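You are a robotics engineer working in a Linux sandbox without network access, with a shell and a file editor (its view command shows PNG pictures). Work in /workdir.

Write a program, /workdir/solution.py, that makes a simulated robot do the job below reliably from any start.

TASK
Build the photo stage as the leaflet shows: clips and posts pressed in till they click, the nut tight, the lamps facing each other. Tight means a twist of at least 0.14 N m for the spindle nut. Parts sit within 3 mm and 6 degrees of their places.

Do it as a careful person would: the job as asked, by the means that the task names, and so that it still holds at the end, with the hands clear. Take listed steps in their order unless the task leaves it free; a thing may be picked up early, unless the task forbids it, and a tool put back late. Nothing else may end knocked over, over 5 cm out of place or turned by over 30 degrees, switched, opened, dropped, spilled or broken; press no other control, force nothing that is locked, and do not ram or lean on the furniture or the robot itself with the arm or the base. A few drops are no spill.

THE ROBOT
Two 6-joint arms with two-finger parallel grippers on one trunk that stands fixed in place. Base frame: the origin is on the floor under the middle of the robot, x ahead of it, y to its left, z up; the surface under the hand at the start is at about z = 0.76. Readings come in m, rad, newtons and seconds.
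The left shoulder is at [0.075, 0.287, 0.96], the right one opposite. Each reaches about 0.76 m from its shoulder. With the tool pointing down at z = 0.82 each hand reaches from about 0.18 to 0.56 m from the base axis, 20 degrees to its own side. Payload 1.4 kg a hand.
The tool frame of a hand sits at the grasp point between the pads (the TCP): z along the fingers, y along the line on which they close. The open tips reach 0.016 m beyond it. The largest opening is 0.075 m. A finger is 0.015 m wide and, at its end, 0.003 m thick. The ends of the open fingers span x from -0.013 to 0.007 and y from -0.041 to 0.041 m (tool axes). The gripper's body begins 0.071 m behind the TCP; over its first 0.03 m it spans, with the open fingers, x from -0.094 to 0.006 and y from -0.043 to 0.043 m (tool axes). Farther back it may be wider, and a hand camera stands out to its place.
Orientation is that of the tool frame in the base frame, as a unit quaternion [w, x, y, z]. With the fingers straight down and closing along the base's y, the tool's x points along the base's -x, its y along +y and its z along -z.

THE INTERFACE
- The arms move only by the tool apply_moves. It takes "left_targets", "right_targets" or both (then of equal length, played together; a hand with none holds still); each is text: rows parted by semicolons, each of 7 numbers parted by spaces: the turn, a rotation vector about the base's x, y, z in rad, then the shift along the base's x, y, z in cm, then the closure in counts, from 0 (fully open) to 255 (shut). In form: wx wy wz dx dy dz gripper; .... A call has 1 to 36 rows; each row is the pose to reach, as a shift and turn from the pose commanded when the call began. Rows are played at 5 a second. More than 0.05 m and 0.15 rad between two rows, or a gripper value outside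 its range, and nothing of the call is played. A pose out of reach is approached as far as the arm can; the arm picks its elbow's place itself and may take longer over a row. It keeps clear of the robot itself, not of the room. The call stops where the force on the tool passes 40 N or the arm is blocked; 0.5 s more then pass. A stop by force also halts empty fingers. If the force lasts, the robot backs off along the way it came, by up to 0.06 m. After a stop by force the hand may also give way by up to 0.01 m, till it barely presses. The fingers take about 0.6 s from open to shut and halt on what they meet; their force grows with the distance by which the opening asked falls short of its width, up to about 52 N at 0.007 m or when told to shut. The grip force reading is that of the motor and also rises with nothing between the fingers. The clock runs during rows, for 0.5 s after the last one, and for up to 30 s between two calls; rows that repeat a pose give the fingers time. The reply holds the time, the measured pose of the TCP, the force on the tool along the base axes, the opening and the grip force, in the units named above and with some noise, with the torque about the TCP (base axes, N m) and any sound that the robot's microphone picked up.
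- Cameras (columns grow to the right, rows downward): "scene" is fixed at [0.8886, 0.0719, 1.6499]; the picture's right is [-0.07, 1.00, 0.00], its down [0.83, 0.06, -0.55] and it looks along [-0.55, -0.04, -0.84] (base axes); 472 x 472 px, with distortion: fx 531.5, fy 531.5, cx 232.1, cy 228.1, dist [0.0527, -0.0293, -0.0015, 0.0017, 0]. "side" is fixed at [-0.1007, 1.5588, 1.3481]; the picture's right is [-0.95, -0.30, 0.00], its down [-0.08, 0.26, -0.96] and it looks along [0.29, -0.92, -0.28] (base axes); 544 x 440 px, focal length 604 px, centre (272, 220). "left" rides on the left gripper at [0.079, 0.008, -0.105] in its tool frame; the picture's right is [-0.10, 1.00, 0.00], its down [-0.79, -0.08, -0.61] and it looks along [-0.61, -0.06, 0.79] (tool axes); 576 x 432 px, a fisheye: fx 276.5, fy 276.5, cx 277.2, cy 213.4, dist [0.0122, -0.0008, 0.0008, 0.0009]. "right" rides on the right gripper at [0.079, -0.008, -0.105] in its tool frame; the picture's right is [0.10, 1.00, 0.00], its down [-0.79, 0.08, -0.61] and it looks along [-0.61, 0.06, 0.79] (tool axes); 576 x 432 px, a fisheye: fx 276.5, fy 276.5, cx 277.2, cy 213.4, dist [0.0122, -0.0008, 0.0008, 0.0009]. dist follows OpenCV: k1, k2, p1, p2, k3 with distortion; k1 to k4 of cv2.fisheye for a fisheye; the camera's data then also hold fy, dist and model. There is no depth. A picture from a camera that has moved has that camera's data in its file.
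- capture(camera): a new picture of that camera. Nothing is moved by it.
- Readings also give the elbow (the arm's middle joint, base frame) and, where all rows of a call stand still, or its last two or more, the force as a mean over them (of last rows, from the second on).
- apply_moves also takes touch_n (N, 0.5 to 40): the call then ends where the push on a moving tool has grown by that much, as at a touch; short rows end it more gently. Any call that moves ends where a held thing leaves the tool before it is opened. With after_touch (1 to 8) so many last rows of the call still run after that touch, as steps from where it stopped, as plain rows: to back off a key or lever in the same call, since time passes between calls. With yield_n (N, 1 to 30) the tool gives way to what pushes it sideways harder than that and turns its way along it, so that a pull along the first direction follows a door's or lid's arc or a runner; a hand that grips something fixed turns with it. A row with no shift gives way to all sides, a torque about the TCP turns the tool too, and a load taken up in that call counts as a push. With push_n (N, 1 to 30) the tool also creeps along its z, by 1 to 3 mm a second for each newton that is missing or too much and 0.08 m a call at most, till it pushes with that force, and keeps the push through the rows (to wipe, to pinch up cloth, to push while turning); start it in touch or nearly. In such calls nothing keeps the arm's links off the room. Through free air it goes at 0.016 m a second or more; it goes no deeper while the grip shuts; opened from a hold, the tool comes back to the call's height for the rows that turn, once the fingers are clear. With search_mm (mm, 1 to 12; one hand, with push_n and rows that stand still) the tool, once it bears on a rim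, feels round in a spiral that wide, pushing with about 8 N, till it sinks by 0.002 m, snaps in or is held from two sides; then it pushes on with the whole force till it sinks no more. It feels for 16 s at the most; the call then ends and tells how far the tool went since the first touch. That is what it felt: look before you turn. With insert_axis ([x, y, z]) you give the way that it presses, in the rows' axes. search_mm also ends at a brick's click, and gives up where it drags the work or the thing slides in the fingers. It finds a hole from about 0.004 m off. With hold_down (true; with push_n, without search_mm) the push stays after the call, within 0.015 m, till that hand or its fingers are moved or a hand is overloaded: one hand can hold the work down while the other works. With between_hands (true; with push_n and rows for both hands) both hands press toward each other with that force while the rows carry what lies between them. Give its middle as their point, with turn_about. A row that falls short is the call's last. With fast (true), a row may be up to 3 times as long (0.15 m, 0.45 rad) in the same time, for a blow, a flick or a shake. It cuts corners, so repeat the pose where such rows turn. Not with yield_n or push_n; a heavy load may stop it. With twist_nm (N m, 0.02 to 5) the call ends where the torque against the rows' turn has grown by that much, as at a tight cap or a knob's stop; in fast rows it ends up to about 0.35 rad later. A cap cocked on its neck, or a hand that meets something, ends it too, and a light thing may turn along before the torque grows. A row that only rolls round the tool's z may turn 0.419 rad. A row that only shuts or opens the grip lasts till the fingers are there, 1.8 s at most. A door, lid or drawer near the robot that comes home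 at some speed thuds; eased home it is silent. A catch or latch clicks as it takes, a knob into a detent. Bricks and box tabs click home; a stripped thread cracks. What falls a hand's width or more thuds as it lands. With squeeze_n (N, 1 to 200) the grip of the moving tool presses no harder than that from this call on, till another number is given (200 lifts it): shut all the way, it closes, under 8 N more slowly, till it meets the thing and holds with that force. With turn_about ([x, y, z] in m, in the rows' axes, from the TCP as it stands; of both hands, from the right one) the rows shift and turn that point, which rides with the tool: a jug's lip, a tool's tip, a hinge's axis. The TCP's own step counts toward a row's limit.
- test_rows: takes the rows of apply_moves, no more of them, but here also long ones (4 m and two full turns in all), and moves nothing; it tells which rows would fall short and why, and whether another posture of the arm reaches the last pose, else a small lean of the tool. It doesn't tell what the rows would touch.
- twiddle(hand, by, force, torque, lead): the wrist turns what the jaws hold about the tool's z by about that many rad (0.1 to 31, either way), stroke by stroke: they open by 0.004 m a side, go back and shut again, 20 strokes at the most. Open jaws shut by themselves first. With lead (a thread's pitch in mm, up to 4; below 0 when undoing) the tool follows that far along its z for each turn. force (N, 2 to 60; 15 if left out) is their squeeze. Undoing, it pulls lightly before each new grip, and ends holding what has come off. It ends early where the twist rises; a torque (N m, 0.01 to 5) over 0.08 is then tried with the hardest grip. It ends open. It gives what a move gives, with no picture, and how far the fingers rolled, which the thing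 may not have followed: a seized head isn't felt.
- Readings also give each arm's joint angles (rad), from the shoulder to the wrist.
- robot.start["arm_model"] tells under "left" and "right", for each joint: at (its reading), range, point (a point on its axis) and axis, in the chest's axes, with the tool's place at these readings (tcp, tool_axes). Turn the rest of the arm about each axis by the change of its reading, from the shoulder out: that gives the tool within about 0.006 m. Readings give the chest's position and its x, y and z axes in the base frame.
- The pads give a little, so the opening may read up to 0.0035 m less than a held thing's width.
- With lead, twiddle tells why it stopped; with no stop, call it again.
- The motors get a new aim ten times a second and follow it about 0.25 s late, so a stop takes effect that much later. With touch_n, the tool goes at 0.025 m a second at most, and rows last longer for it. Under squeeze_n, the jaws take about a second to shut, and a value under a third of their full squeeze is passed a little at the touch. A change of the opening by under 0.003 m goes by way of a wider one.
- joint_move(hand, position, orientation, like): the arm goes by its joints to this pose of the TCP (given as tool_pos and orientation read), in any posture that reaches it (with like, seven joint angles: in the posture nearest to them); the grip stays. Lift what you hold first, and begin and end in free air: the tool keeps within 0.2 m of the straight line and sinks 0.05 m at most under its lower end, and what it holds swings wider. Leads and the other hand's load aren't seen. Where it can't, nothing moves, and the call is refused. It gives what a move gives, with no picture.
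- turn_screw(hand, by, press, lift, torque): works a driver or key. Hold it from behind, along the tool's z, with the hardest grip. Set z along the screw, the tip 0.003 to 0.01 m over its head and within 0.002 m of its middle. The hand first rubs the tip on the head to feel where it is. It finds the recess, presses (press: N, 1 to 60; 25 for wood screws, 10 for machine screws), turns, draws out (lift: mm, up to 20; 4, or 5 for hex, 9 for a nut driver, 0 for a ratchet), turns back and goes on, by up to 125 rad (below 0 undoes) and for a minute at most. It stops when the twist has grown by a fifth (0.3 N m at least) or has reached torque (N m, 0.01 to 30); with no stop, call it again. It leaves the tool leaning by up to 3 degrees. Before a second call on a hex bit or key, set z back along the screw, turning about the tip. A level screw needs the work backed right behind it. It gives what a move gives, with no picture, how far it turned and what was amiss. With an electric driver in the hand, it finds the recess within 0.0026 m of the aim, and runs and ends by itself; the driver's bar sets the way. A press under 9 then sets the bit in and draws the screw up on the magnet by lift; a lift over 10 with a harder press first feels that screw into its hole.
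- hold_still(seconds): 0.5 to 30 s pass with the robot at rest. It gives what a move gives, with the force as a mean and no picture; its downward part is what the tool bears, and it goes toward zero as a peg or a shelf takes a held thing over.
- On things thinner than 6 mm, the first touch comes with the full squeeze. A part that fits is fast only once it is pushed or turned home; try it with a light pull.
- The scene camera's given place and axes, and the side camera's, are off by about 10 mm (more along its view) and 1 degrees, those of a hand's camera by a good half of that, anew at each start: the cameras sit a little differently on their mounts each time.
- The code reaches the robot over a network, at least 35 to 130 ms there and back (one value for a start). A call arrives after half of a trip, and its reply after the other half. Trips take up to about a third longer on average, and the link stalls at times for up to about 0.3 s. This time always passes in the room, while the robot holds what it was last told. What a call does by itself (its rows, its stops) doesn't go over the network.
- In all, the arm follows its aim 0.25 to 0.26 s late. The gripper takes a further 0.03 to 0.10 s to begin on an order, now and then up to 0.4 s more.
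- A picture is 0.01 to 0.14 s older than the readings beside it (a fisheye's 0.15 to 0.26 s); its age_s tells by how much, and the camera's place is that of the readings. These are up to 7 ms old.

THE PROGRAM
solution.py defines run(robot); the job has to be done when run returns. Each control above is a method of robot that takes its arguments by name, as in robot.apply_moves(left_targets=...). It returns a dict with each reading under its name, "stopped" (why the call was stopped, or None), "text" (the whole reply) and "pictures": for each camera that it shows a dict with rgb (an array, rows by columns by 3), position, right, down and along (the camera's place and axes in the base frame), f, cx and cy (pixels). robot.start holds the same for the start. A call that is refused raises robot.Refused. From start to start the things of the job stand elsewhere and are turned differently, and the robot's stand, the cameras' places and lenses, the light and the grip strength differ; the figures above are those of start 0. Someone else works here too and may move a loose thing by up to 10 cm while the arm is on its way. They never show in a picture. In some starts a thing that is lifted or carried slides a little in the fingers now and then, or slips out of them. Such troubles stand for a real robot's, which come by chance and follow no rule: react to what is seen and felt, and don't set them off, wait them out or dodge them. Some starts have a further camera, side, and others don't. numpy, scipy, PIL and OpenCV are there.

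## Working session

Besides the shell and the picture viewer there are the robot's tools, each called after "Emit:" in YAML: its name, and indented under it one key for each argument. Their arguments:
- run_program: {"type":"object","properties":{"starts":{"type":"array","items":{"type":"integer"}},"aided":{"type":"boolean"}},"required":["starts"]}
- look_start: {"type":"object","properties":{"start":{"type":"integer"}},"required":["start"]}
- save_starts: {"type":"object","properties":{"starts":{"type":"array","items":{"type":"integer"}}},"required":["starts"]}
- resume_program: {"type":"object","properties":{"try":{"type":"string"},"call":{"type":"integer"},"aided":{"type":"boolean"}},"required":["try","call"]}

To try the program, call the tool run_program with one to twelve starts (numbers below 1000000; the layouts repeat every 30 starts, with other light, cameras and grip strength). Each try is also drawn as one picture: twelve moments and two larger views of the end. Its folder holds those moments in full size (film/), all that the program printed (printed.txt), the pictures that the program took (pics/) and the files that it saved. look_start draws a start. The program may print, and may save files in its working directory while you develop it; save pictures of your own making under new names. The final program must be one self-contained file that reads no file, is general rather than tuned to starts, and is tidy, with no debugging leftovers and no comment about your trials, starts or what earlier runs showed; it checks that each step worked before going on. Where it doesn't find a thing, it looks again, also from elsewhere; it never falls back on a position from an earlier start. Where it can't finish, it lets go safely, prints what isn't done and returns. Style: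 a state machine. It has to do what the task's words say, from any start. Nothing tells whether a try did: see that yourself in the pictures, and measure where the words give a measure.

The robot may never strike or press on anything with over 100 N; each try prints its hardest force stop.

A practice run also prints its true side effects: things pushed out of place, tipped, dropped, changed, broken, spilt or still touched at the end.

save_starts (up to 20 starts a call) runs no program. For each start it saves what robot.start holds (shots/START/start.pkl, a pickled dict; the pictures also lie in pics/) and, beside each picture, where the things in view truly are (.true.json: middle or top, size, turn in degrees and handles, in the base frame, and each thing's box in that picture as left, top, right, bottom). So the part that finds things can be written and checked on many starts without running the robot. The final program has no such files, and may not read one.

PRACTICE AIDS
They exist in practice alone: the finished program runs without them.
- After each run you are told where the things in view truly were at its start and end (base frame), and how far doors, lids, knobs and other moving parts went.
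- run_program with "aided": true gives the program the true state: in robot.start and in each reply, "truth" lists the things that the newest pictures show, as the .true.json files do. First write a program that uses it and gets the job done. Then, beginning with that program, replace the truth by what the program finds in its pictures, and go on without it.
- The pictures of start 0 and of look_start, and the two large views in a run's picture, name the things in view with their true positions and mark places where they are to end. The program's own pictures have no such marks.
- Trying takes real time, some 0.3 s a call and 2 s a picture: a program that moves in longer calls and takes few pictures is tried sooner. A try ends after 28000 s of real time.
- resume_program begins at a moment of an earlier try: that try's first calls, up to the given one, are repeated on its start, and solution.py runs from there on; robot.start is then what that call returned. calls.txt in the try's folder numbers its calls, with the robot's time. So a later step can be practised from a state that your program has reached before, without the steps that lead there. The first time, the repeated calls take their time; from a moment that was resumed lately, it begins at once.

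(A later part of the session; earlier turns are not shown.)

```bash
cd /workdir; cat src/job.py; cat src/search.py
```

```text
# ---------------------------------------------------------------- the state machine

MOST_TROUBLES, MOST_MOVES = 8, 40


class Job(NutFitter):
    """Each state does one piece of the work and gives the next state; after a trouble the work goes on at "again"."""

    def __init__(self, robot):
        super().__init__(robot)
        self.steps = leaflet_steps()
        self.things = [self.world.add(step.name) for step in self.steps]
        self.step, self.plan, self.hand, self.again = None, None, None, self.calibrating
        self.uncalibrated, self.troubles, self.shaken = list(HANDS), 0, False
        self.unchecked = [step for step in self.steps if step.name in ('plinth', 'lamp', 'orange', 'blue', 'backdrop')]

    def run(self):
        state = self.starting
        while state:
            try:
                state = state()
            except Exception as trouble:
                state = self.troubled(state, trouble)
        undone = [step.title for step in self.steps if not step.done]
        print('not done: ' + ', '.join(undone) if undone else 'the photo stage is built')

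    def troubled(self, state, trouble):
        print('%s: %s' % (self.step.title if self.step else 'looking round', trouble))
        counter = self.step or self
        counter.troubles += 1
        self.shaken |= isinstance(trouble, Bumped) and self.board.found
        thing = self.step and self.step.thing
        if thing and thing.parent is None and counter.troubles % 2 == 0:
            thing.found = False
        if thing and not thing.found and not self.step.done:
            self.again = self.planning
        if thing and thing.parent in HANDS:
            self.again = self.setting_aside if counter.troubles == 4 and len(thing.kind.rests) > 1 else self.planning
        if state == self.leaving:
            return None
        if state == self.giving_up:
            return self.leaving
        return self.giving_up if counter.troubles > MOST_TROUBLES else self.retreating

    def starting(self):
        for hand in HANDS:
            self.calibrate_mount(hand)
        return self.calibrating

    def calibrating(self):
        while self.uncalibrated:
            self.calibrate(self.uncalibrated[0])
            self.uncalibrated.pop(0)
        self.review()
        return self.surveying

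    def surveying(self):
        self.again = self.surveying
        views = [view for view, _ in self.shots]
        self.find_board(views)
        self.find_all(views, scatter=0.02 * self.troubles)
        if not all(thing.found for thing in self.things):
            self.find_all(views, leniency=0.9, scatter=0.06)
        self.shots = []
        return self.choosing

    def choosing(self):
        self.step = next((step for step in self.steps if not step.done), None)
        if self.step is None:
            return self.checking
        if self.step.thing and self.step.thing.parent is self.host(self.step):
            self.hand = None
            return self.verifying
        if self.step.thing is None:
            twins = [step for step in self.steps if step.name == self.step.name]
            things = [thing for thing in self.things if thing.name == self.step.name]
            if len(twins) > 1:
                things = min(things, things[::-1], key=lambda order: sum(map(self.bother, twins, order)))
            for step, thing in zip(twins, things):
                step.thing = thing
        return self.planning

    def bother(self, step, thing):
        """What it would cost to bring one of two like parts to a seat."""
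        planner = Planner(self.world, thing, self.board)
        found = thing.found and planner.direct(planner.starts(), self.goal(step), step)
        return found[0].cost + found[1].cost if found else 20

    def planning(self):
        step, thing, self.again = self.step, self.step.thing, self.planning
        step.moves += 1
        if step.moves > MOST_MOVES:
            return self.giving_up
        if not thing.found:
            return self.seeking
        held = thing.parent in HANDS
        self.plan = Planner(self.world, thing, self.board, step.troubles).plan(
            self.goal(step), step, self.present_grasp(thing) if held else None)
        if not held:
            return self.shoving if self.plan.way == 'shove' else self.taking
        return {'seat': self.seating, 'board': self.setting_down, 'air': self.handing_over,
                'aside': self.setting_aside}[self.plan.way]

    def seeking(self):
        self.seek(self.step.thing, self.goal(self.step), (SURE - 1) * (self.step.troubles % 3 == 0 < self.step.troubles))
        far, _ = gap(self.world.pose(self.step.thing), self.goal(self.step))
        if far > 0.003 or self.step.fix == 'screw':
            return self.planning
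        self.step.turned = nearest_turn(self.step.thing.kind, self.step.seat,
                                        inv(self.world.pose(self.host(self.step))) @ self.world.pose(self.step.thing))
        self.world.put(self.step.thing, self.host(self.step), self.step.place, spread(0.8, 10, 0.3, 1.5))
        return self.pressing if self.step.fix == 'click' else self.verifying

    def taking(self):
        if self.grip(self.step.thing, self.plan.take):
            self.lift(self.plan.take.hand, LIFT)
        return self.planning

    def shoving(self):
        self.shove(self.step.thing, self.plan.take, self.plan.then)
        return self.planning

    def setting_down(self):
        self.put_down(self.step.thing, self.plan.then.pose)
        return self.planning

    def setting_aside(self):
        self.again = self.planning
        self.set_aside(self.step.thing)
        self.step.thing.found = False
        return self.planning

    def handing_over(self):
        self.hand_over(self.step.thing, self.plan.then)
        return self.planning

    def seating(self):
        step, self.hand = self.step, self.step.thing.parent
        step.turned = inv(self.world.pose(self.host(step))) @ self.plan.then.pose
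        self.insert(step)
        self.again = {'screw': self.tightening, 'click': self.pressing, None: self.verifying}[step.fix]
        if step.fix == 'click' and self.arms[self.hand].clicked():
            self.again = self.finishing
        self.release(step)
        return self.again

    def tightening(self):
        step = self.step
        self.hand = self.tighten(step)
        self.world.put(step.thing, self.base, step.seat, spread(0.5, 1, 0.3, 3))
        if self.examine(step, [self.look(self.hand)]) and self.height(step) > 0.004:
            raise Trouble('the nut binds before it is down')
        return self.finishing

    def pressing(self):
        step, self.again = self.step, self.pressing
        if self.press_top(step):
            return self.finishing
        if step.troubles == 0:
            raise Trouble('no click was heard')
        return self.verifying

    def verifying(self):
        step, self.again = self.step, self.verifying
        thing, hands = step.thing, [self.hand] if self.hand else []
        if not self.examine(step, map(self.look, hands)) or self.fault(step):
            self.world.loosen(thing, spread(0.5, 1, 0.2, 1))
            place = self.world.pose(thing)[:3, 3]
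            if not self.examine(step, self.survey(place + self.chance.uniform(-0.07, 0.07, (2, 3)) * [1, 1, 0])):
                self.again = self.planning
                raise self.lost(thing, 'is not in its seat')
        return {None: self.finishing, 'turn': self.turning, 'place': self.planning}[self.fault(step)]

    def turning(self):
        self.step.moves += 1
        if self.step.moves > MOST_MOVES:
            return self.giving_up
        self.hand = self.set_right(self.step)
        return self.verifying

    def finishing(self):
        """Notes a part as seated; only a lamp's turn and the backdrop's place stay as they were seen."""
        step = self.step
        if step.name not in ('lamp', 'backdrop'):
            self.world.put(step.thing, self.host(step), step.place, spread(0.4, 0.5, 0.2, 0.3))
        step.done = True
        if step.host and step.host.name == 'lamp' and self.fault(step.host):
            step.host.done, self.step = False, step.host
            return self.turning
        return self.choosing

    def checking(self):
        """A last look at the parts that sit loosely; one that is amiss is done again."""
        if not self.unchecked:
            return self.leaving
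        self.again, seen = self.checking, []
        for step in self.unchecked:
            self.world.loosen(step.thing, spread(0.3, 1.0 * (step.name == 'lamp'), 0.2, 0.5))
        for view in self.survey(apply(self.base.T, [(-0.06, 0.08, 0), (-0.06, -0.08, 0)])):
            seen += [step for step in self.unchecked if self.examine(step, [view])]
        for step in self.unchecked:
            step.done = step in seen and not self.fault(step)
        self.unchecked = []
        return self.choosing

    def retreating(self):
        """Takes the hands off what they may touch."""
        for hand, arm in self.arms.items():
            if arm.grip and not self.load(hand):
                arm.open_to(min(OPENING, arm.width + 0.012))
            if self.world.tool(hand)[2, 3] < 0.92 and Room(self.world, hand).clearance(arm.q, arm.width) < 0.025:
                self.lift(hand, LIFT)
        return self.regaining if self.shaken else self.again

    def regaining(self):
        """After a bump, looks at what a hand holds and where the base is; if that has moved, so may all else."""
        self.shaken, before = False, self.base.T
        for hand in filter(self.load, HANDS):
            self.look_at_load(self.look(hand), self.load(hand))
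        self.world.loosen(self.base, spread(0, 5, 15, 0))
        self.find_base(min(HANDS, key=lambda hand: bool(self.load(hand))))
        self.shots = []
        if gap(self.base.T, before)[0] > 0.008:
            for thing in self.things:
                thing.found &= thing.parent is not None
            self.find_all()
        return self.again

    def giving_up(self):
        for hand in HANDS:
            if self.load(hand):
                self.set_aside(self.load(hand))
        self.retreating()
        return self.leaving

    def leaving(self):
        for hand in HANDS:
            self.park(hand)
        return None


def run(robot):
    Job(robot).run()


# ---------------------------------------------------------------- finding the kit and its parts

# kind: (paint, height of its patch, radius of the patch's hole, radius of the patch)
PATCHES = {'ring': ('blue', 0.009, 0.0121, 0.0235), 'platter': ('white', 0.005, 0, 0.06), 'nut': ('brass', 0.008, 0, 0.013),
           'plinth': ('red', 0.02, 0, 0.027), 'clip': ('yellow', 0.012, 0, 0.015), 'orange': ('orange', 0.005, 0, 0.022),
           'blue': ('blue', 0.005, 0, 0.022)}
# kind: (height of its outline, half its length, half its width)
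OBLONGS = {'lamp': (0.034, 0.018, 0.023), 'post': (0.008, 0.04, 0.007)}
# where the racks hold things, in the board's frame (mm, degrees)
RACKED = {'post': ((112, -172, 2.5, 0), (112, -208, 2.5, 0)), 'orange': ((35, -261, 0, 90),), 'blue': ((35, -197, 0, 90),),
          'backdrop': ((55, 293, 0, 0),)}
# the least score at which a guess is believed, in the order in which the kinds are looked for
LEAST = {'backdrop': 0.7, 'post': 0.4, 'orange': 0.75, 'blue': 0.75, 'platter': 0.55, 'plinth': 0.85, 'ring': 0.5,
         'clip': 0.8, 'nut': 0.7, 'lamp': 0.55, 'base': 0.4, 'board': 0.2}
# by how much more a guess has to score for the search to end
SURE = 1.25
# the turns that leave a lamp's outer box as it is, no turn first
FLIPS = [pose(R, KINDS['lamp'].middle - R @ KINDS['lamp'].middle)
         for R in (rz(a * np.pi) @ ry(b * np.pi / 2) for a in range(2) for b in range(4))]
# places to look at, in the board's frame
SURVEY = ((-0.1, 0.1, 0), (-0.08, 0.27, 0), (0.12, 0.24, 0), (-0.1, -0.1, 0), (-0.08, -0.28, 0), (0.12, -0.22, 0))


class Finder(Surveyor):
    """Finds the kit and its parts in pictures."""

    def standing(self, but=None):
        return [(t.solids, self.world.pose(t)) for t in self.world.things
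                if t.found and t is not but and t.parent not in HANDS]

    def bearers(self):
        return [(t.solids, self.world.pose(t)) for t in self.world.things
                if t.found and (t in (self.base, self.board) or t.parent is self.base and t.name == 'platter')]

    def occupied(self, kind, T):
        middle = apply(T, kind.middle)
        return any(s.depth(apply(inv(self.world.pose(t)), middle)) < 0.004
                   for t in self.world.things if t.found and t.kind.holds and (t.parent is None or t.kind is kind)
                   for s in t.solids)

    def find_board(self, views):
        ground, kind = Ground(views, WHOLE_TABLE, cell=0.005), self.board.kind
        others, guesses = self.standing(self.board), []
        for point, yaw, _ in ground.peaks(ground.racks(), 2, 0.04):
            T = pose(rz(yaw), np.r_[point[:2], BOARD])
            some = zip(*(best_views(views, apply(T, s.middle), others, 3) for s in kind.solids[1:4]))
            some = [view for three in some for view in three]
            slid = [Guess(kind, T @ pose(None, (0, y, 0)), spread(0.1, 1.5, 4, 0.5)) for y in np.arange(-3, 4) * 0.008]
            guesses += [likeliest(slid, some, others)] if some else []
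        best = max(guesses, key=lambda guess: guess.score, default=None)
        if best is not None and best.score > LEAST['board']:
            self.world.put(self.board, None, best.T, spread(0.1, 0.3, 1.5, 0.5))

    def in_nest(self, thing, views, seats):
        """Guesses at a thing in the racks' places and in some seats."""
        racks = [self.world.pose(self.board) @ pose(rz(np.radians(yaw)), np.array([x, y, z]) / 1000)
                 for x, y, z, yaw in RACKED.get(thing.name, ())]
        others, cov = self.standing(thing), spread(0.7 if thing.name == 'post' else 2.5, 1, 2.2, 0.7)
        nests = [(T, best_views(views, apply(T, thing.kind.middle), others, 5)) for T in racks + list(seats)]
        return [likeliest([Guess(thing.kind, T, cov)], some, others) for T, some in nests if some]

    def lying_at(self, thing, views, point, yaws=None):
        """The best guess at a thing that lies about a point: in its usual ways, else in any."""
        kind, others, best = thing.kind, self.standing(thing), []
        some = best_views(views, point + 0.012 * UP, others, 5)
        usual = 1 if thing.name in ('lamp', 'plinth') else len(kind.rests)
        for rests, handicap in ((kind.rests[:usual], 0.0), (kind.rests[usual:], 0.07)):
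            if some and rests and not any(guess.score > SURE * LEAST[thing.name] for guess in best):
                guesses = []
                for rest in rests:
                    period = 2 * np.pi / (len(kind.turns) if abs(rest[2, 2]) > 0.9 else 1)
                    for yaw in np.arange(0, period - 0.01, np.pi / 6) if yaws is None else yaws:
                        cov = about(spread(5, 9 if yaws is None else 6, 2.5, 3), -rz(yaw) @ rest[:3, :3] @ kind.middle)
                        guesses.append(Guess(kind, pose(rz(yaw), point) @ rest, cov, handicap))
                flat = likeliest(guesses, some, others)
                cov = about(spread(14, 6, 2, 3), -flat.T[:3, :3] @ kind.middle)
                best += [flat, likeliest([Guess(kind, flat.T, cov, handicap + 0.02)], some, others)]
        best = max(best, key=lambda guess: guess.score, default=None)
        return self.faces_told(best, others) if best and kind.marks else best

    def tumbled_at(self, thing, views, point):
        """The best guess at a thing that leans on something about a point, whichever way up."""
        kind, others, middle = thing.kind, self.standing(thing), point + 0.015 * UP
        if thing.name in PATCHES:
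            ground, heights = Ground(views, (point[:2] - 0.03, point[:2] + 0.03)), np.arange(-0.012, 0.04, 0.003)
            filled = np.array([ground.tinted(PATCHES[thing.name][0], point[2] - TABLE + z) for z in heights]) ** 8 + 1e-6
            cells = np.array([np.dstack([ground.xy, np.full(ground.floor.shape, point[2] + z)]) for z in heights])
            middle = np.tensordot(filled, cells, 3) / filled.sum()
        some, best = best_views(views, middle, others, 5), None
        turns = Rotation.random(max(400 // len(kind.turns), 60), random_state=self.chance).as_matrix()
        for _ in range(2 * (len(some) > 1)):
            guesses = [Guess(kind, pose(R, middle - R @ kind.middle), about(spread(12, 12, 2.5, 3), -R @ kind.middle), 0.08)
                       for R in turns if R[2, 2] > -0.2 or thing.name not in ('ring', 'nut')]
            best = likeliest(guesses, 2 * some, others)
            middle = apply(best.T, kind.middle)
            turns = [best.T[:3, :3] @ rx(quarter * np.pi / 2) @ rot(self.chance.normal(0, 0.03 * k, 3))
                     for quarter in range(4) for k in range(14)]
        return self.faces_told(best, others, best.handicap) if best and kind.marks else best

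    @staticmethod
    def faces_told(guess, others, handicap=0.0):
        """A guess at a lamp, turned the way round that its marks show, or else upright."""
        def odd(flip):
            return (guess.T @ flip)[2, 2] < 0.7

        kind, views = guess.kind, [view for view, _ in guess.fits]
        flip = max(FLIPS, key=lambda flip: np.mean([kind.marking(view, T @ flip, others) for view, T in guess.fits])
                   - 0.3 * odd(flip))
        cov = about(spread(2, 2, 1, 1), -(guess.T @ flip)[:3, :3] @ kind.middle)
        return likeliest([Guess(kind, guess.T @ flip, cov, handicap + 0.04 * odd(flip))], views, others)

    def on_table(self, thing, views, area, wanted):
        """Guesses at a thing that lies somewhere in an area, until so many are sure. One far from the board,
        or in one picture alone, is likelier to be something else."""
        def weigh(guess, point):
            beyond = np.abs(apply(inv(self.board.T), point)[:2]) - (0.16, 0.32)
            guess.handicap += max(np.linalg.norm(np.maximum(beyond, 0)) - 0.11, 0) + 0.06 * (len(guess.fits) < 2)
            guesses.append(guess)
            return guess.score

        world, ground, guesses = self.world, Ground(views, area, self.bearers()), []
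        if thing.name in OBLONGS:
            votes = ground.oblongs(OBLONGS[thing.name][0], OBLONGS[thing.name][1:])
        elif thing.name in PATCHES:
            votes = ground.spots(*PATCHES[thing.name])
        else:
            return []
        taken = [(apply(world.pose(t), t.kind.middle), min(0.8 * t.kind.size, 0.02)) for t in world.things
                 if t.found and t.kind.holds]
        sure, unsure = [], []
        for point, yaw, _ in ground.peaks(votes, 7 if thing.name in OBLONGS else 4, 0.025, taken):
            if len(sure) < wanted and all(np.linalg.norm(point[:2] - other[:2]) > 0.02 for other in sure):
                guess = self.lying_at(thing, views, point, yaw + np.arange(4) * np.pi / 2 if thing.name in OBLONGS else None)
                if guess and weigh(guess, point) > SURE * LEAST[thing.name]:
                    sure.append(apply(guess.T, guess.kind.middle))
                elif guess:
                    unsure.append((-guess.score, *point))
        for _, *point in sorted(unsure)[:(wanted - len(sure)) * (1 if area is WHOLE_TABLE else 2)]:
            guess = self.tumbled_at(thing, views, np.array(point))
            if guess and guess.score > 1.1 * LEAST[thing.name]:
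                weigh(guess, point)
        return guesses

    def settle(self, thing, guess):
        """Notes a thing as found; one that lies about flat on a level ground is taken to lie just so."""
        kind, T, cov = thing.kind, guess.T, guess.cov + spread(0.5, 1, 1.5, 1)
        if T[2, 2] < 0.99:
            points = apply(T, kind.skin)
            sunk = max(floor_at(self.bearers(), points[:, :2]).min() - points[:, 2].min(), 0)
            T, cov = shifted(T, sunk * UP), cov + spread(0, 0, 200 * sunk, 200 * sunk)
        for rest, turn in itertools.product(kind.rests, kind.turns):
            up = guess.T[:3, :3] @ (rest @ turn)[2, :3]
            R = rot(np.cross(up, UP)) @ guess.T[:3, :3]
            flat = pose(R, apply(guess.T, kind.middle) - R @ kind.middle)
            if up[2] > np.cos(0.07):
                points = apply(flat, kind.skin)
                floor = floor_at(self.bearers(), points[:, :2])
                clear = points[:, 2].min() - floor.max()
                if abs(clear) < 0.004 and np.mean(floor > floor.max() - 0.001) > 0.8:
                    T, cov = shifted(flat, -clear * UP), spread(0.4, 2, 2, 0.5)
                break
        self.world.put(thing, None, T, cov)
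        thing.votes = 0.0

    def find(self, name, views, area, seats=(), leniency=1.0):
        """Looks for the missing things of one kind, first where they belong and then in an area."""
        missing = [t for t in self.world.things if t.name == name and not t.found]
        for search in (lambda: self.in_nest(missing[0], views, seats),
                       lambda: self.on_table(missing[0], views, area, len(missing))):
            for guess in sorted(search() if missing else [], key=lambda guess: -guess.score):
                if missing and guess.score > leniency * LEAST[name] and not self.occupied(guess.kind, guess.T):
                    self.settle(missing.pop(0), guess)

    def find_all(self, views=(), seats=(), leniency=1.0, scatter=0.0):
        """Looks over the whole kit, for the board and for all that is missing."""
        places = SURVEY + scatter * self.chance.uniform(-1, 1, (len(SURVEY), 3)) * [1, 1, 0]
        middle = self.board.T if self.board.found else shifted(self.base.T, (BOARD - BASE_TOP) * UP)
        views = [*views, *self.survey(apply(middle, places))]
        self.find_board(views)
        if not self.board.found:
            raise Trouble('the board is not to be seen')
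        for name in LEAST:
            self.find(name, views, WHOLE_TABLE, [T for kind, T in seats if kind == name], leniency)

    def seek(self, thing, seat, doubt):
        """Looks for a thing around where it was last, with some doubt, then all over the table, again and again."""
        last = apply(thing.T, thing.kind.middle)
        if last[2] > TABLE - 0.02:
            turns = self.chance.uniform(0, 2) + np.arange(3) * 2.1
            views = list(self.survey([np.r_[last[:2], BOARD] + 0.08 * rz(turn)[:, 0] for turn in turns]))
            self.find(thing.name, views, (last[:2] - 0.14, last[:2] + 0.14), [seat], 1 + doubt)
        for leniency in (1.0, 0.8):
            if not thing.found:
                self.find_all((), [(thing.name, seat)], leniency, 0.06)
        if not thing.found:
            raise Trouble('the %s is not to be found' % thing.name)

    def observe(self, view, thing, move=None):
        """Takes in a thing from a picture if it shows there; by the spread move, if it clearly fits better so."""
        def shows(match):
            return match.quality >= 0.5 and match.count >= 20 and match.score > 0.63 * LEAST[thing.name]

        match = self.world.match(view, thing)
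        if move is not None:
            other = self.world.match(view, thing, move=move)
            if shows(other) and other.beats(match, 1.1, 0.04):
                self.world.loosen(thing, move)
                match = other
        if shows(match):
            self.world.believe(view, thing, match)
            if thing.kind.marks and self.mistaken(view, thing):
                raise Trouble('the lamp is not the way round that it seemed')
        return shows(match)

    def mistaken(self, view, thing):
        """Sums up, picture by picture, which way round a bare lamp's marks show it; turns it so once that is clear."""
        if any(t.parent is thing or t.parent in HANDS for t in self.world.things if t is not thing):
            return False
        self.place(view)
        T, others = self.world.pose(thing), self.standing(thing)
        marks = np.array([thing.kind.marking(view, T @ flip, others) for flip in FLIPS])
        thing.votes = np.maximum(0.8 * thing.votes + marks - marks[0], -1)
        if thing.votes.max() < 0.9:
            return False
        flip = FLIPS[thing.votes.argmax()]
        thing.T, thing.votes = thing.T @ flip, 0.0
        if thing.parent in HANDS:
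            self.grasp = self.grasp.turned(inv(flip))
        return True
```

```bash
cd /workdir; cat src/skills.py src/fitter.py
```

```text
# ---------------------------------------------------------------- handling parts

GRIP_FORCE = 40
SLIDE = np.diag(np.r_[np.radians([0.7, 4, 0.7]), 0.003, 0.0003, 0.003] ** 2)


def nearest_turn(kind, P, wanted):
    """The pose that looks the same as P and is nearest to a wanted one."""
    if not kind.round:
        return min((P @ turn for turn in kind.turns), key=lambda T: gap(T, wanted)[1])
    M = (inv(P) @ wanted)[:3, :3]
    return P @ pose(rz(np.arctan2(M[1, 0] - M[0, 1], M[0, 0] + M[1, 1])))


class Handler(Finder):
    """Takes parts, passes them on and puts them down."""

    def present_grasp(self, thing):
        return Grasp(inv(thing.T), self.grasp.point, self.grasp.width, self.grasp.cost, self.grasp.flat, self.grasp.rough)

    def close_on(self, thing, hand, grasp):
        """Shuts the fingers, which square the part up and centre it; if they have it, notes it as held."""
        world, arm = self.world, self.arms[hand]
        T = inv(world.tool(hand)) @ world.pose(thing)
        arm.shut(GRIP_FORCE / 2 if grasp.rough else GRIP_FORCE)
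        under, over = (max(0.5 * grasp.width, 0.014), 0.007) if grasp.rough else (0.005, 0.002)
        if not max(grasp.width - under, EMPTY) < arm.width < grasp.width + over:
            return False
        R = rot(np.cross(T[:3, :3] @ grasp.T[:3, 1], [0, 1, 0])) @ T[:3, :3]
        cov = np.diag(np.r_[np.radians([1, 2, 1]), 0.0012, 0.0004, 0.0012] ** 2)
        world.put(thing, hand, pose(R, apply(T, grasp.point) * [1, 0, 1] - R @ grasp.point), about(cov, -R @ grasp.point))
        self.grasp = grasp
        return True

    def inspect(self, view, thing):
        """Takes in a thing from a close picture before it is grasped."""
        if thing.parent is None:
            self.world.loosen(thing, spread(0.4, 2, 1.5, 0.4))
        if not self.observe(view, thing, spread(2, 7, 5, 1)):
            raise self.lost(thing, 'is not where it was')

    def peep_pose(self, hand, thing, over):
        """The tool's pose over a part, or one near it if other things hide the part from the camera there."""
        points, others = apply(self.world.pose(thing), thing.kind.skin), self.standing(thing)
        points, room = points[points[:, 2] >= points[:, 2].mean()], Room(self.world, hand, other=False)

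        def hidden(T):
            eye = (T @ MOUNTS[hand])[:3, 3]
            return np.mean(cast(others, eye, unit(points - eye))[0] < np.linalg.norm(points - eye, axis=1) - 0.005)

        least, best = hidden(over) - 0.25, over
        for turn, rise in itertools.product(np.arange(-1.2, 1.3, 0.15), (0.005, 0.03, 0.06)) if least > 0 else ():
            T = pose(rz(turn) @ over[:3, :3], over[:3, 3] + rise * UP)
            cost, q = hidden(T) + 0.15 * abs(turn) + 2 * rise, self.world.joints_for(hand, T)
            if cost < least and leeway(q) > 0.02 and room.clearance(q, OPENING, T) > 0.01:
                least, best = cost, T
        return best

    def grip(self, thing, option):
        """Goes over a part, looks, and closes on it; gives False where the look calls for another grasp."""
        world, hand, arm = self.world, option.hand, self.arms[option.hand]
        grasp = option.grasp.turned(inv(world.pose(thing)) @ option.pose)
        before = world.pose(thing)
        self.make_room(hand, [self.joints_for(hand, before @ grasp.T)])
        over = shifted(before @ grasp.T, LIFT * UP)
        peep = self.peep_pose(hand, thing, over)
        q = self.joints_for(hand, peep)
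        self.travel(hand, q, OPENING if Room(world, hand, other=False).clearance(q, OPENING) > 0.008 else grasp.opening)
        self.inspect(self.look(hand), thing)
        grasp = grasp.turned(inv(world.pose(thing)) @ nearest_turn(thing.kind, world.pose(thing), before))
        T = world.pose(thing) @ grasp.T
        far, turn = gap(T, option.pose @ option.grasp.T)
        if far > 0.007 or turn > 0.12:
            return False
        arm.open_to(grasp.opening)
        if peep is not over:
            self.travel_to(hand, over)
        there = self.reach(hand, shifted(T, 0.006 * UP) if grasp.flat else T) < 0.006
        if there and grasp.flat:
            self.touch_down(hand, T)
        if not (there and self.close_on(thing, hand, grasp)):
            arm.open_to(grasp.opening)
            world.loosen(thing, spread(2, 5, 3, 1))
            raise Trouble('the %s hand did not get the %s' % (hand, thing.name))
        return True

    def look_at_load(self, view, thing):
        """Takes in a held part, which may have slid in the fingers or swung round between them."""
        held, pivot = thing.T, apply(thing.T, self.grasp.point)
        plain = max((self.world.match(view, thing, move=move) for move in (None, 4 * self.slide(thing))), key=Match.merit)
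        best, swung = plain, held
        for angle in np.radians([-45, -30, -15, 15, 30, 45]):
            thing.T = pose(ry(angle), pivot - ry(angle) @ pivot) @ held
            match = self.world.match(view, thing, move=self.slide(thing))
            if match.quality > 0.6 and match.count > 40 and match.beats(plain, 1.2, 0.02) and match.merit() > best.merit():
                best, swung = match, thing.T
        thing.T = swung
        self.world.loosen(thing, self.slide(thing) / (16 if swung is held else 1))
        return self.observe(view, thing, 4 * self.slide(thing))

    def slide(self, thing):
        return about(SLIDE, -thing.T[:3, :3] @ self.grasp.point)

    def let_go(self, thing, parent, T, cov):
        hand = thing.parent
        self.arms[hand].ease()
        self.arms[hand].open_to(self.grasp.opening)
        self.world.put(thing, parent, T, cov)
        self.lift(hand, LIFT)

    def put_down(self, thing, P):
        """Sets a held part down; a roughly held one has turned in the fingers, and has to be looked for anew."""
        world, hand = self.world, thing.parent
        self.make_room(hand, [self.joints_for(hand, P @ inv(thing.T))])
        self.travel_over(hand, P @ inv(thing.T), 0.022)
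        if not self.grasp.rough:
            self.look_at_load(self.look(hand), thing)
        if self.reach(hand, shifted(P, 0.007 * UP) @ inv(thing.T), 0.003) > 0.009:
            raise Trouble('something lies where the %s was to be put down' % thing.name)
        self.touch_down(hand, P @ inv(thing.T))
        self.let_go(thing, None, pose(P[:3, :3], np.r_[world.pose(thing)[:2, 3], P[2, 3]]), spread(0.5, 3, 2, 0.5))
        thing.found = not self.grasp.rough

    def set_aside(self, thing):
        """Puts a held part down just as it is held, on a free place if one is in reach."""
        world, hand, P = self.world, thing.parent, self.world.pose(thing)
        foot = np.r_[apply(P, thing.kind.middle)[:2], apply(P, thing.kind.skin)[:, 2].min()]
        for spot in Planner(world, thing, self.board).spots():
            if leeway(world.joints_for(hand, shifted(P, spot - foot) @ inv(thing.T))) > 0.03:
                return self.put_down(thing, shifted(P, spot - foot))
        for _ in range(12):
            height = world.tool(hand)[2, 3]
            self.push(hand, (0, 0, 0), 2, 0.012)
            if world.tool(hand)[2, 3] > height - 0.004:
                break
        self.let_go(thing, None, world.pose(thing), spread(10, 10, 10, 10))

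    def shove(self, thing, start, end):
        """Shoves a part nearer with the shut fingertips; it then has to be looked for anew."""
        world, hand = self.world, start.hand
        T, way = start.pose @ start.grasp.T, end.pose[:3, 3] - start.pose[:3, 3]
        self.make_room(hand, [self.joints_for(hand, T)])
        self.travel_to(hand, shifted(T, LIFT * UP), 0.04)
        self.inspect(self.look(hand), thing)
        T = shifted(T, apply(world.pose(thing), thing.kind.middle) - apply(start.pose, thing.kind.middle))
        self.arms[hand].open_to(0.0)
        if self.reach(hand, T) < 0.006:
            self.glide(hand, shifted(T, way), 0.004)
            self.glide(hand, shifted(T, 0.9 * way))
        self.lift(hand, LIFT)
        thing.T, thing.found = end.pose, False

    def hand_over(self, thing, option):
        world, giver, taker, grasp = self.world, thing.parent, option.hand, option.grasp
        self.travel_to(giver, option.pose @ inv(thing.T))
        self.look_at_load(self.look(giver), thing)
        self.travel_to(taker, backed(world.pose(thing) @ grasp.T, 0.045), grasp.opening, polite=False)
        seen = self.look_at_load(self.look(taker), thing)
        self.reach(taker, backed(world.pose(thing) @ grasp.T, 0.036))
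        seen |= self.look_at_load(self.look(taker), thing)
        T, given = world.pose(thing) @ grasp.T, self.grasp
        if not (seen and self.reach(taker, T, 0.0015) < 0.004 and self.close_on(thing, taker, grasp)):
            self.arms[taker].open_to(grasp.opening)
            self.glide(taker, backed(T, 0.05))
            raise Trouble('the %s hand did not get the %s' % (taker, thing.name))
        self.arms[giver].open_to(given.opening)
        self.glide(giver, backed(world.tool(giver), 0.04))
        self.check_hold(taker)


# ---------------------------------------------------------------- fitting parts into their seats

# how far aside (mm) a part is set down at each try, and before which tries it is looked at
PECKS = ((0, 0), (0, 0), (1.5, 0), (-1.5, 0), (0, 1.5), (0, -1.5), (0, 0), (2, 2), (-2, -2), (2, -2), (-2, 2))
LOOKS = (0, 1, 6)


class Fitter(Handler):
    """Brings held parts into their seats, and looks how they sit."""

    def __init__(self, robot):
        super().__init__(robot)
        self.swerve = {'left': 0.0003, 'right': 0.0009}

    def host(self, step):
        return step.host.thing if step.host else self.base

    def goal(self, step):
        return self.world.pose(self.host(step)) @ step.seat

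    def height(self, step):
        """How far a part is above its seat."""
        return (inv(self.goal(step)) @ self.world.pose(step.thing))[2, 3]

    def tool_at(self, step, height):
        """The pose of the tool at which the held part is at some height over its seat."""
        return shifted(self.world.pose(self.host(step)) @ step.turned, height * UP) @ inv(step.thing.T)

    def hover_pose(self, step):
        """The pose from which a dip of the shoulder brings the held part to the mouth of its seat."""
        hand = step.thing.parent
        q = self.joints_for(hand, self.tool_at(step, step.entry))
        up = q + np.eye(6)[1] * step.hover / jacobian(hand, q)[5, 1]
        return self.world.rough_tool(hand, up) @ inv(self.world.rough_tool(hand, q)) @ self.tool_at(step, step.entry)

    def sight_stage(self, view, step):
        seen = self.observe(view, self.base, spread(0.05, 3, 4, 0.2))
        for mark in step.marks:
            self.observe(view, mark.thing, spread(0.3, 8, 0.2, 0.3) if mark.name == 'lamp' else None)
        return seen

    def sight(self, step, hands):
        """Looks at a held part and its seat; where the base doesn't show, it is looked for."""
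        thing, seen, held = step.thing, False, step.thing.T
        for hand in hands:
            view = self.look(hand)
            self.look_at_load(view, thing)
            seen |= self.sight_stage(view, step)
        if gap(thing.T, held)[1] > 0.2 and self.height(step) > step.entry / 2:
            raise Trouble('the %s has swung round in the fingers' % step.title)
        if not seen and len(hands) > 1:
            self.world.loosen(self.base, spread(0, 15, 50, 0))
            self.lift(thing.parent, 0.06)
            self.find_base(OTHER[thing.parent])
            raise Trouble('the base was not where it had been')

    def watch(self, hand, step, berth):
        """Brings a camera to see a held part and its seat from another side than the holder's camera does,
        and a berth away from where the holder is going; tells whether it could."""
        world, holder, thing = self.world, OTHER[hand], step.thing
        point, home = self.goal(step)[:3, 3] + step.entry * UP, self.tool_at(step, 0)
        room, own = Room(world, hand), unit(world.camera(holder)[:3, 3] - point)
        passage = np.concatenate([room.other, room.balls(holder, self.joints_for(holder, home), home, self.grasp.opening)])
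        marks = np.concatenate([apply(world.pose(thing), thing.kind.skin[::len(thing.kind.skin) // 20 + 1]),
                                point + self.chance.normal(0, 0.004, (12, 3)) * [1, 1, 0]])
        hiding = [(finger_solids(round(self.arms[holder].width * 1000)), world.tool(holder))] + self.standing()
        views = []
        for q, T in viewpoints(world, hand, point + 0.01 * UP, 0.14, 0.4, self.chance, 1500, (-0.3, 1.1), 0.5):
            eye, over = (T @ MOUNTS[hand])[:3, 3], np.abs(apply(inv(self.board.T), T[:3, 3])[:2]) < (0.17, 0.32)
            way, far = unit(eye - point), np.linalg.norm(eye - point)
            if T[2, 3] > (0.84 if over.all() else 0.92):
                cost = 6 * far + abs(way @ own) + way[2] - 2 * (1 - thing.kind.trust) * abs(way @ home[:3, 1])
                views.append((cost + 0.1 * np.abs(q - self.arms[hand].q).sum(), q, T, eye))
        best = None
        for cost, q, T, eye in sorted(views, key=lambda view: view[0])[:400]:
            if best and cost > best[0]:
                break
            if room.clearance(q, OPENING, T, 0.035) > 0.03 and arms_gap(room.balls(hand, q, T, OPENING), passage) > berth:
                rays, far = unit(marks - eye), np.linalg.norm(marks - eye, axis=1)
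                along = np.clip(rays @ (room.other[:, :3] - eye).T, 0, far[:, None])
                aside = np.linalg.norm(eye + along[..., None] * rays[:, None] - room.other[:, :3], axis=-1)
                cost += 3 * np.mean((cast(hiding, eye, rays)[0] < far - 0.012) | (aside < room.other[:, 3]).any(1))
                best = (cost, q) if not best or cost < best[0] else best
        if best is None or room.route(self.arms[hand].q, best[1], OPENING, self.berth) is None:
            self.park(hand)
            return False
        self.travel(hand, best[1], OPENING, polite=False)
        return True

    def check_room(self, step):
        """Makes sure that the hand, as it now holds the part, can bring it all the way home."""
        hand = step.thing.parent
        room = Room(self.world, hand, [step.thing], False)
        for height in (step.entry, 0.006 if self.grasp.flat else 0.0025):
            T = self.tool_at(step, height)
            if room.clearance(self.joints_for(hand, T), self.grasp.width, T) < -0.001:
                raise Trouble('the %s has slid too far in the fingers' % step.title)

    def insert(self, step):
        """Lines a held part up with its seat by two cameras, and tries until it has gone in."""
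        world, thing = self.world, step.thing
        hand, arm = thing.parent, self.arms[thing.parent]
        world.loosen(self.base, spread(0, 0.2, 0.4, 0))
        self.make_room(hand, [self.joints_for(hand, T) for T in (self.hover_pose(step), self.tool_at(step, 0))])
        self.travel_over(hand, self.hover_pose(step), 0.008)
        arm.ease()
        self.sight(step, [hand])
        self.glide(hand, self.hover_pose(step))
        hands, misses = [], 0
        for attempt, aside in enumerate(PECKS):
            if arm.crowded or not hands:
                hands = [hand] + [OTHER[hand]] * self.watch(OTHER[hand], step, 0.015 + 0.04 * attempt)
                arm.crowded = False
            if attempt in LOOKS or misses:
                self.aim_at(step, (0, 0), 0.001)
                self.sight(step, hands)
                self.check_room(step)
            misses = (misses + 1) * (self.aim_at(step, aside, 0.0004) > 0.003)
            if misses > 1:
                raise Trouble('the %s cannot be lined up with its seat' % step.title)
            if misses:
                continue
            arm.heard = []
            self.land(step, aside)
            if self.start_thread(step) if step.fix == 'screw' else self.enter(step) and self.slide_home(step):
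                return self.centre(step, hands) if thing.name == 'backdrop' else None
            if abs(self.height(step) - step.entry) < 0.004 and step.fix != 'screw' and not arm.crowded:
                world.note_height(thing, self.host(step), step.entry - 0.0003 - self.height(step))
            arm.ease()
            if self.height(step) < step.entry - 0.004:
                self.lift(hand, step.entry + 0.002 - self.height(step))
            self.dip(hand, self.height(step) - step.entry - step.hover, thing.T[:3, 3])
        raise Trouble('the %s does not go into its seat' % step.title)

    def mouth(self, step, aside):
        """The pose of the tool at which the held part is at the mouth of its seat, and some mm aside."""
        return shifted(self.tool_at(step, step.entry), np.r_[aside, 0] / 1000)

    def across(self, hand):
        return rz(self.arms[hand].q[0])[:, 1]

    def land(self, step, aside):
        """Dips a part onto its seat, and learns how far the arm swerves across its own plane as it does so."""
        hand, point = step.thing.parent, step.thing.T[:3, 3]
        self.dip(hand, self.height(step) - step.entry + 0.005, point)
        miss = self.miss(hand, self.mouth(step, aside), point)[3:] @ self.across(hand)
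        self.swerve[hand] = np.clip(self.swerve[hand] - 0.35 * np.clip(miss, -0.0012, 0.0012), -0.002, 0.002)

    def aim_at(self, step, aside, within):
        thing = step.thing
        hand, point = thing.parent, thing.T[:3, 3]
        T = shifted(self.mouth(step, aside), -self.swerve[hand] * self.across(hand))
        e = self.foresee(hand, T, point)[0]
        astray = abs(self.height(step) - step.entry - step.hover - 0.003) > 0.01
        if astray or np.linalg.norm(e[3:]) > 0.005 or np.linalg.norm(e[:3]) > 0.06:
            self.glide(hand, self.hover_pose(step))
        return self.line_up(hand, T, point, within, not thing.kind.round)

    def enter(self, step):
        """Wiggles a part that has met the rim; tells whether it is past it."""
        for force, wiggle in ((2, 1.5), (4, 3)):
            if self.height(step) > step.entry - 0.0045:
                self.push(step.thing.parent, step.thing.T[:3, 3], force, 0.003, wiggle, 12)
        return self.height(step) < step.entry - 0.0045

    def slide_home(self, step):
        """Pushes a part on till it stops; gives False where it has gone past its seat, or stuck at the mouth."""
        hand, point = step.thing.parent, step.thing.T[:3, 3]
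        stuck, height = 0, self.height(step)
        while stuck < 4 and not (step.fix == 'click' and self.arms[hand].clicked()):
            self.push(hand, point, (2, 4, 7, 10)[stuck], np.clip(height + 0.002, 0.002, 0.012), min(1.5 * stuck, 2.5),
                      12 if stuck else 6)
            moved, height = height - self.height(step), self.height(step)
            if height < -0.005:
                return False
            if moved < 0.0015:
                if height < 0.002 and step.fix != 'click':
                    break
                stuck += 1
        return height < step.entry - 0.007 or self.arms[hand].clicked()

    def centre(self, step, hands):
        """Slides a card along its clips to the middle, and stands it upright."""
        hand = step.thing.parent
        for _ in range(4):
            self.arms[hand].ease()
            self.sight(step, hands)
            along, across, _ = self.goal(step)[:3, :3].T
            turn, miss = self.miss(hand, self.tool_at(step, 0), step.thing.T[:3, 3]).reshape(2, 3)
            if abs(miss @ along) < 0.001 and abs(turn @ along) < 0.013:
                break
            self.reach(hand, shifted(self.tool_at(step, 0.0005), -(miss @ across) * across), 0.0008)
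        if self.height(step) > 0.0012:
            self.dip(hand, self.height(step) + 0.001, step.thing.T[:3, 3])

    def release(self, step):
        self.let_go(step.thing, self.host(step), step.place, spread(0.8, 2.5, 0.3, 1.5))

    def press_top(self, step):
        """Presses on a part's top with the fingertips, harder and harder; tells whether it has clicked."""
        world, thing = self.world, step.thing
        planner = Planner(world, thing, self.board)
        options = planner.options(planner.alike(world.pose(thing)), 0.03, pokes_of(thing.kind))
        if not options:
            return False
        hand, poke = options[0].hand, options[0].grasp.turned(inv(world.pose(thing)) @ options[0].pose)
        arm, tip = self.arms[hand], apply(inv(poke.T), poke.point)
        self.make_room(hand, [self.joints_for(hand, options[0].pose @ options[0].grasp.T)])
        self.travel_to(hand, shifted(world.pose(thing) @ poke.T, 0.025 * UP), 0.04)
        view = self.look(hand)
        self.sight_stage(view, step)
        self.observe(view, thing)
        arm.open_to(poke.width)
        self.reach(hand, shifted(world.pose(thing) @ poke.T, 0.008 * UP), 0.001)
        arm.heard = []
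        for force, travel in ((3, 0.008), (8, 0.002), (13, 0.002), (18, 0.002)):
            if not arm.clicked() and self.miss(hand, world.pose(thing) @ poke.T, tip)[5] < 0.006:
                self.push(hand, tip, force, travel, 0.0, 6)
        arm.ease()
        self.lift(hand, 0.03)
        return arm.clicked()

    def set_right(self, step):
        """Turns a lamp on its post, or stands a leaning card upright; gives the hand that went to do it."""
        thing = step.thing
        planner = Planner(self.world, thing, self.board, step.troubles)
        options = planner.starts()
        if not options:
            raise Trouble('the %s is out of reach' % step.title)
        if self.grip(thing, options[0]):
            self.reach(thing.parent, self.tool_at(step, 0), 0.001)
            self.release(step)
            step.rightings += 1
        return options[0].hand

    def examine(self, step, views):
        """Takes in a seated part from pictures; tells whether any showed it."""
        seen = False
        for view in views:
            self.sight_stage(view, step)
            seen |= self.observe(view, step.thing, spread(2, 8, 3 if step.name == 'backdrop' else 0.5, 6))
        return seen

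    def fault(self, step):
        """What is amiss with a seated part: 'place', 'turn' or None."""
        kind, P = step.thing.kind, self.world.pose(step.thing)
        seat = nearest_turn(kind, self.goal(step), P)
        e, aside = offset(P, seat), np.linalg.norm((apply(P, kind.middle) - apply(seat, kind.middle))[:2])
        if e[5] > 0.0027 or np.linalg.norm(e[3:5]) > 0.0023 or np.linalg.norm(e[:2]) > 0.08:
            return 'place'
        if step.name == 'backdrop':
            return 'turn' if aside > min(0.0015 + 0.0003 * step.rightings, 0.0029) else None
        return 'place' if aside > 0.0029 else 'turn' if step.name == 'lamp' and abs(e[2]) > 0.05 else None


# ---------------------------------------------------------------- the nut

NOTCH = 0.05
# how far (rad) the wrist's roll is held back beyond its friction: 0.001 stands for 0.01 N m
SNUG, ENOUGH, TIGHT = 0.021, 0.023, 0.031
# how far (rad) the nut surely runs free on its thread, and how far it is turned at the most
FREE_RUN, LONGEST_RUN = 35, 80


class NutFitter(Fitter):
    """Starts the nut on its thread, runs it down stroke by stroke, and tightens it."""

    def __init__(self, robot):
        super().__init__(robot)
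        self.run_down = 0.0

    def arcs(self, hand, P, G, width, yaws):
        """The runs of yaws, clockwise, through which a hand can turn the nut at P with the grasp G."""
        room = Room(self.world, hand, [t for t in self.world.things if t.name in ('nut', 'platter')], False)

        def free(yaw):
            T = P @ pose(rz(yaw)) @ G
            q, over = (self.world.joints_for(hand, shifted(T, h * UP), False) for h in (0, 0.03))
            return leeway(q) > 0.07 and leeway(over) > 0.01 and room.clearance(q, width, T, 0.01) > 0.008

        return [list(run) for ok, run in itertools.groupby(yaws, free) if ok]

    def circle(self, hand, P, G, yaws, sink=0.0):
        return [self.joints_for(hand, shifted(P, -sink * i / len(yaws) * UP) @ pose(rz(yaw)) @ G) for i, yaw in enumerate(yaws)]

    def start_thread(self, step):
        """Turns the nut, which lies on the spindle, and tries with a light pull whether the thread has caught."""
        world, nut = self.world, step.thing
        hand, arm, G = nut.parent, self.arms[nut.parent], inv(nut.T)
        self.push(hand, nut.T[:3, 3], 3, 0.002, 1.2, 9)
        arm.ease()
        P = world.pose(nut)
        arcs = self.arcs(hand, P, G, self.grasp.width, np.arange(0, -2.05, -0.1))
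        if abs(self.height(step) - step.entry) > 0.006 or not arcs or arcs[0][0] < 0:
            return False
        goals = self.circle(hand, P, G, arcs[0], 0.0015)
        self.make_room(hand, goals)
        arm.send(arm.lead(goals))
        arm.ease()
        height = self.height(step)
        self.dip(hand, -0.009, nut.T[:3, 3])
        self.run_down = -arcs[0][-1]
        return self.height(step) < height + 0.005

    def best_stroke(self, step):
        """The hand, the grasp and the yaws of the longest stroke."""
        strokes = []
        for hand, grasp in itertools.product(HANDS, grasps_of('nut')):
            if -0.1 < grasp.T[0, 2] < 0.5:
                G = shifted(grasp.T, 0.003 * UP)
                strokes += [(hand, G, arc) for arc in self.arcs(hand, self.goal(step), G, 0.046, np.arange(6.3, -6.3, -0.1))]
        if not strokes:
            raise Trouble('the spindle is out of reach')
        hand, G, arc = max(strokes, key=lambda stroke: min(len(stroke[2]), 40) - 25 * stroke[1][0, 2] ** 2)
        return hand, G, np.arange(arc[0], max(arc[-1], arc[0] - 4.2), -NOTCH)

    def held_back(self, arm):
        return arm.q[5] - arm.aim[5] - arm.band(arm.q)[1, 5]

    def pinch(self, hand, P, G, force):
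        """Shuts the fingers on the nut: higher where they meet the platter's hub, lower where they meet nothing."""
        arm = self.arms[hand]
        for _ in range(4):
            self.reach(hand, P @ G)
            arm.shut(force)
            if 0.02 < arm.width < 0.03:
                return P
            P = shifted(P, (0.002 if arm.width > 0.025 else -0.003) * UP)
            arm.open_to(0.046)
        raise Trouble('the fingers did not get the nut')

    def stroke(self, hand, P, G, yaws):
        """Grips the nut and turns it till the arc ends or the twist has risen; gives the turn and the last twist.
        While it should run free, the grip is so light that it slips rather than turn the base."""
        arm, free = self.arms[hand], int((FREE_RUN - self.run_down) / NOTCH)
        P = self.pinch(hand, P, pose(rz(yaws[0])) @ G, 14 if free > 0 else GRIP_FORCE)
        goals, k, twist = self.circle(hand, P, G, yaws, 0.0006), 0, 0.0
        while k < min(len(goals) - 1, free if free > 0 else 99) and twist < SNUG:
            k, last = min(min(k + 36, free) if free > 0 else k + 3, len(goals) - 1), k
            aims = arm.lead(goals[k:last:-2][::-1])
            arm.send(aims + aims[-1:])
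            twist = self.held_back(arm)
        if twist >= SNUG and free <= 0:
            rate = (goals[k] - goals[k - 1]) / NOTCH
            for _ in range(8):
                if twist < TIGHT:
                    arm.send([arm.aim + rate * 0.025 * s for s in (0.5, 1, 1)])
                    twist = self.held_back(arm)
        arm.ease()
        arm.open_to(0.046)
        self.run_down += k * NOTCH
        return k * NOTCH, twist

    def tighten(self, step):
        """Turns the nut until two grips in a row find it tight; gives the hand that did it."""
        hand, G, yaws = self.best_stroke(step)
        world, arm, tight = self.world, self.arms[hand], 0
        self.park(OTHER[hand])
        self.travel_to(hand, shifted(self.goal(step), 0.03 * UP) @ pose(rz(yaws[0])) @ G, 0.046)
        for count in range(40):
            if count % 4 == 0 or tight:
                world.loosen(self.base, spread(0, 2 if tight else 0.3, 1.0, 0))
                self.sight_stage(self.look(hand), step)
            careful = self.run_down > FREE_RUN - NOTCH
            P = shifted(self.goal(step), np.interp(self.run_down, (0, FREE_RUN), (0.006, 0.001)) * UP)
            turn, twist = self.stroke(hand, P, G, yaws)
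            tight = (careful and twist >= ENOUGH) * (1 + tight * (turn < 0.5))
            if tight == 2 or self.run_down > LONGEST_RUN:
                break
            back = yaws[:round(turn / NOTCH) + 1:2][::-1]
            arm.follow(self.circle(hand, shifted(P, 0.007 * UP), G, back))
        self.lift(hand, LIFT)
        world.loosen(self.base, spread(0, 3, 2, 0))
        if tight < 2:
            raise Trouble('the nut does not get tight')
        return hand
```

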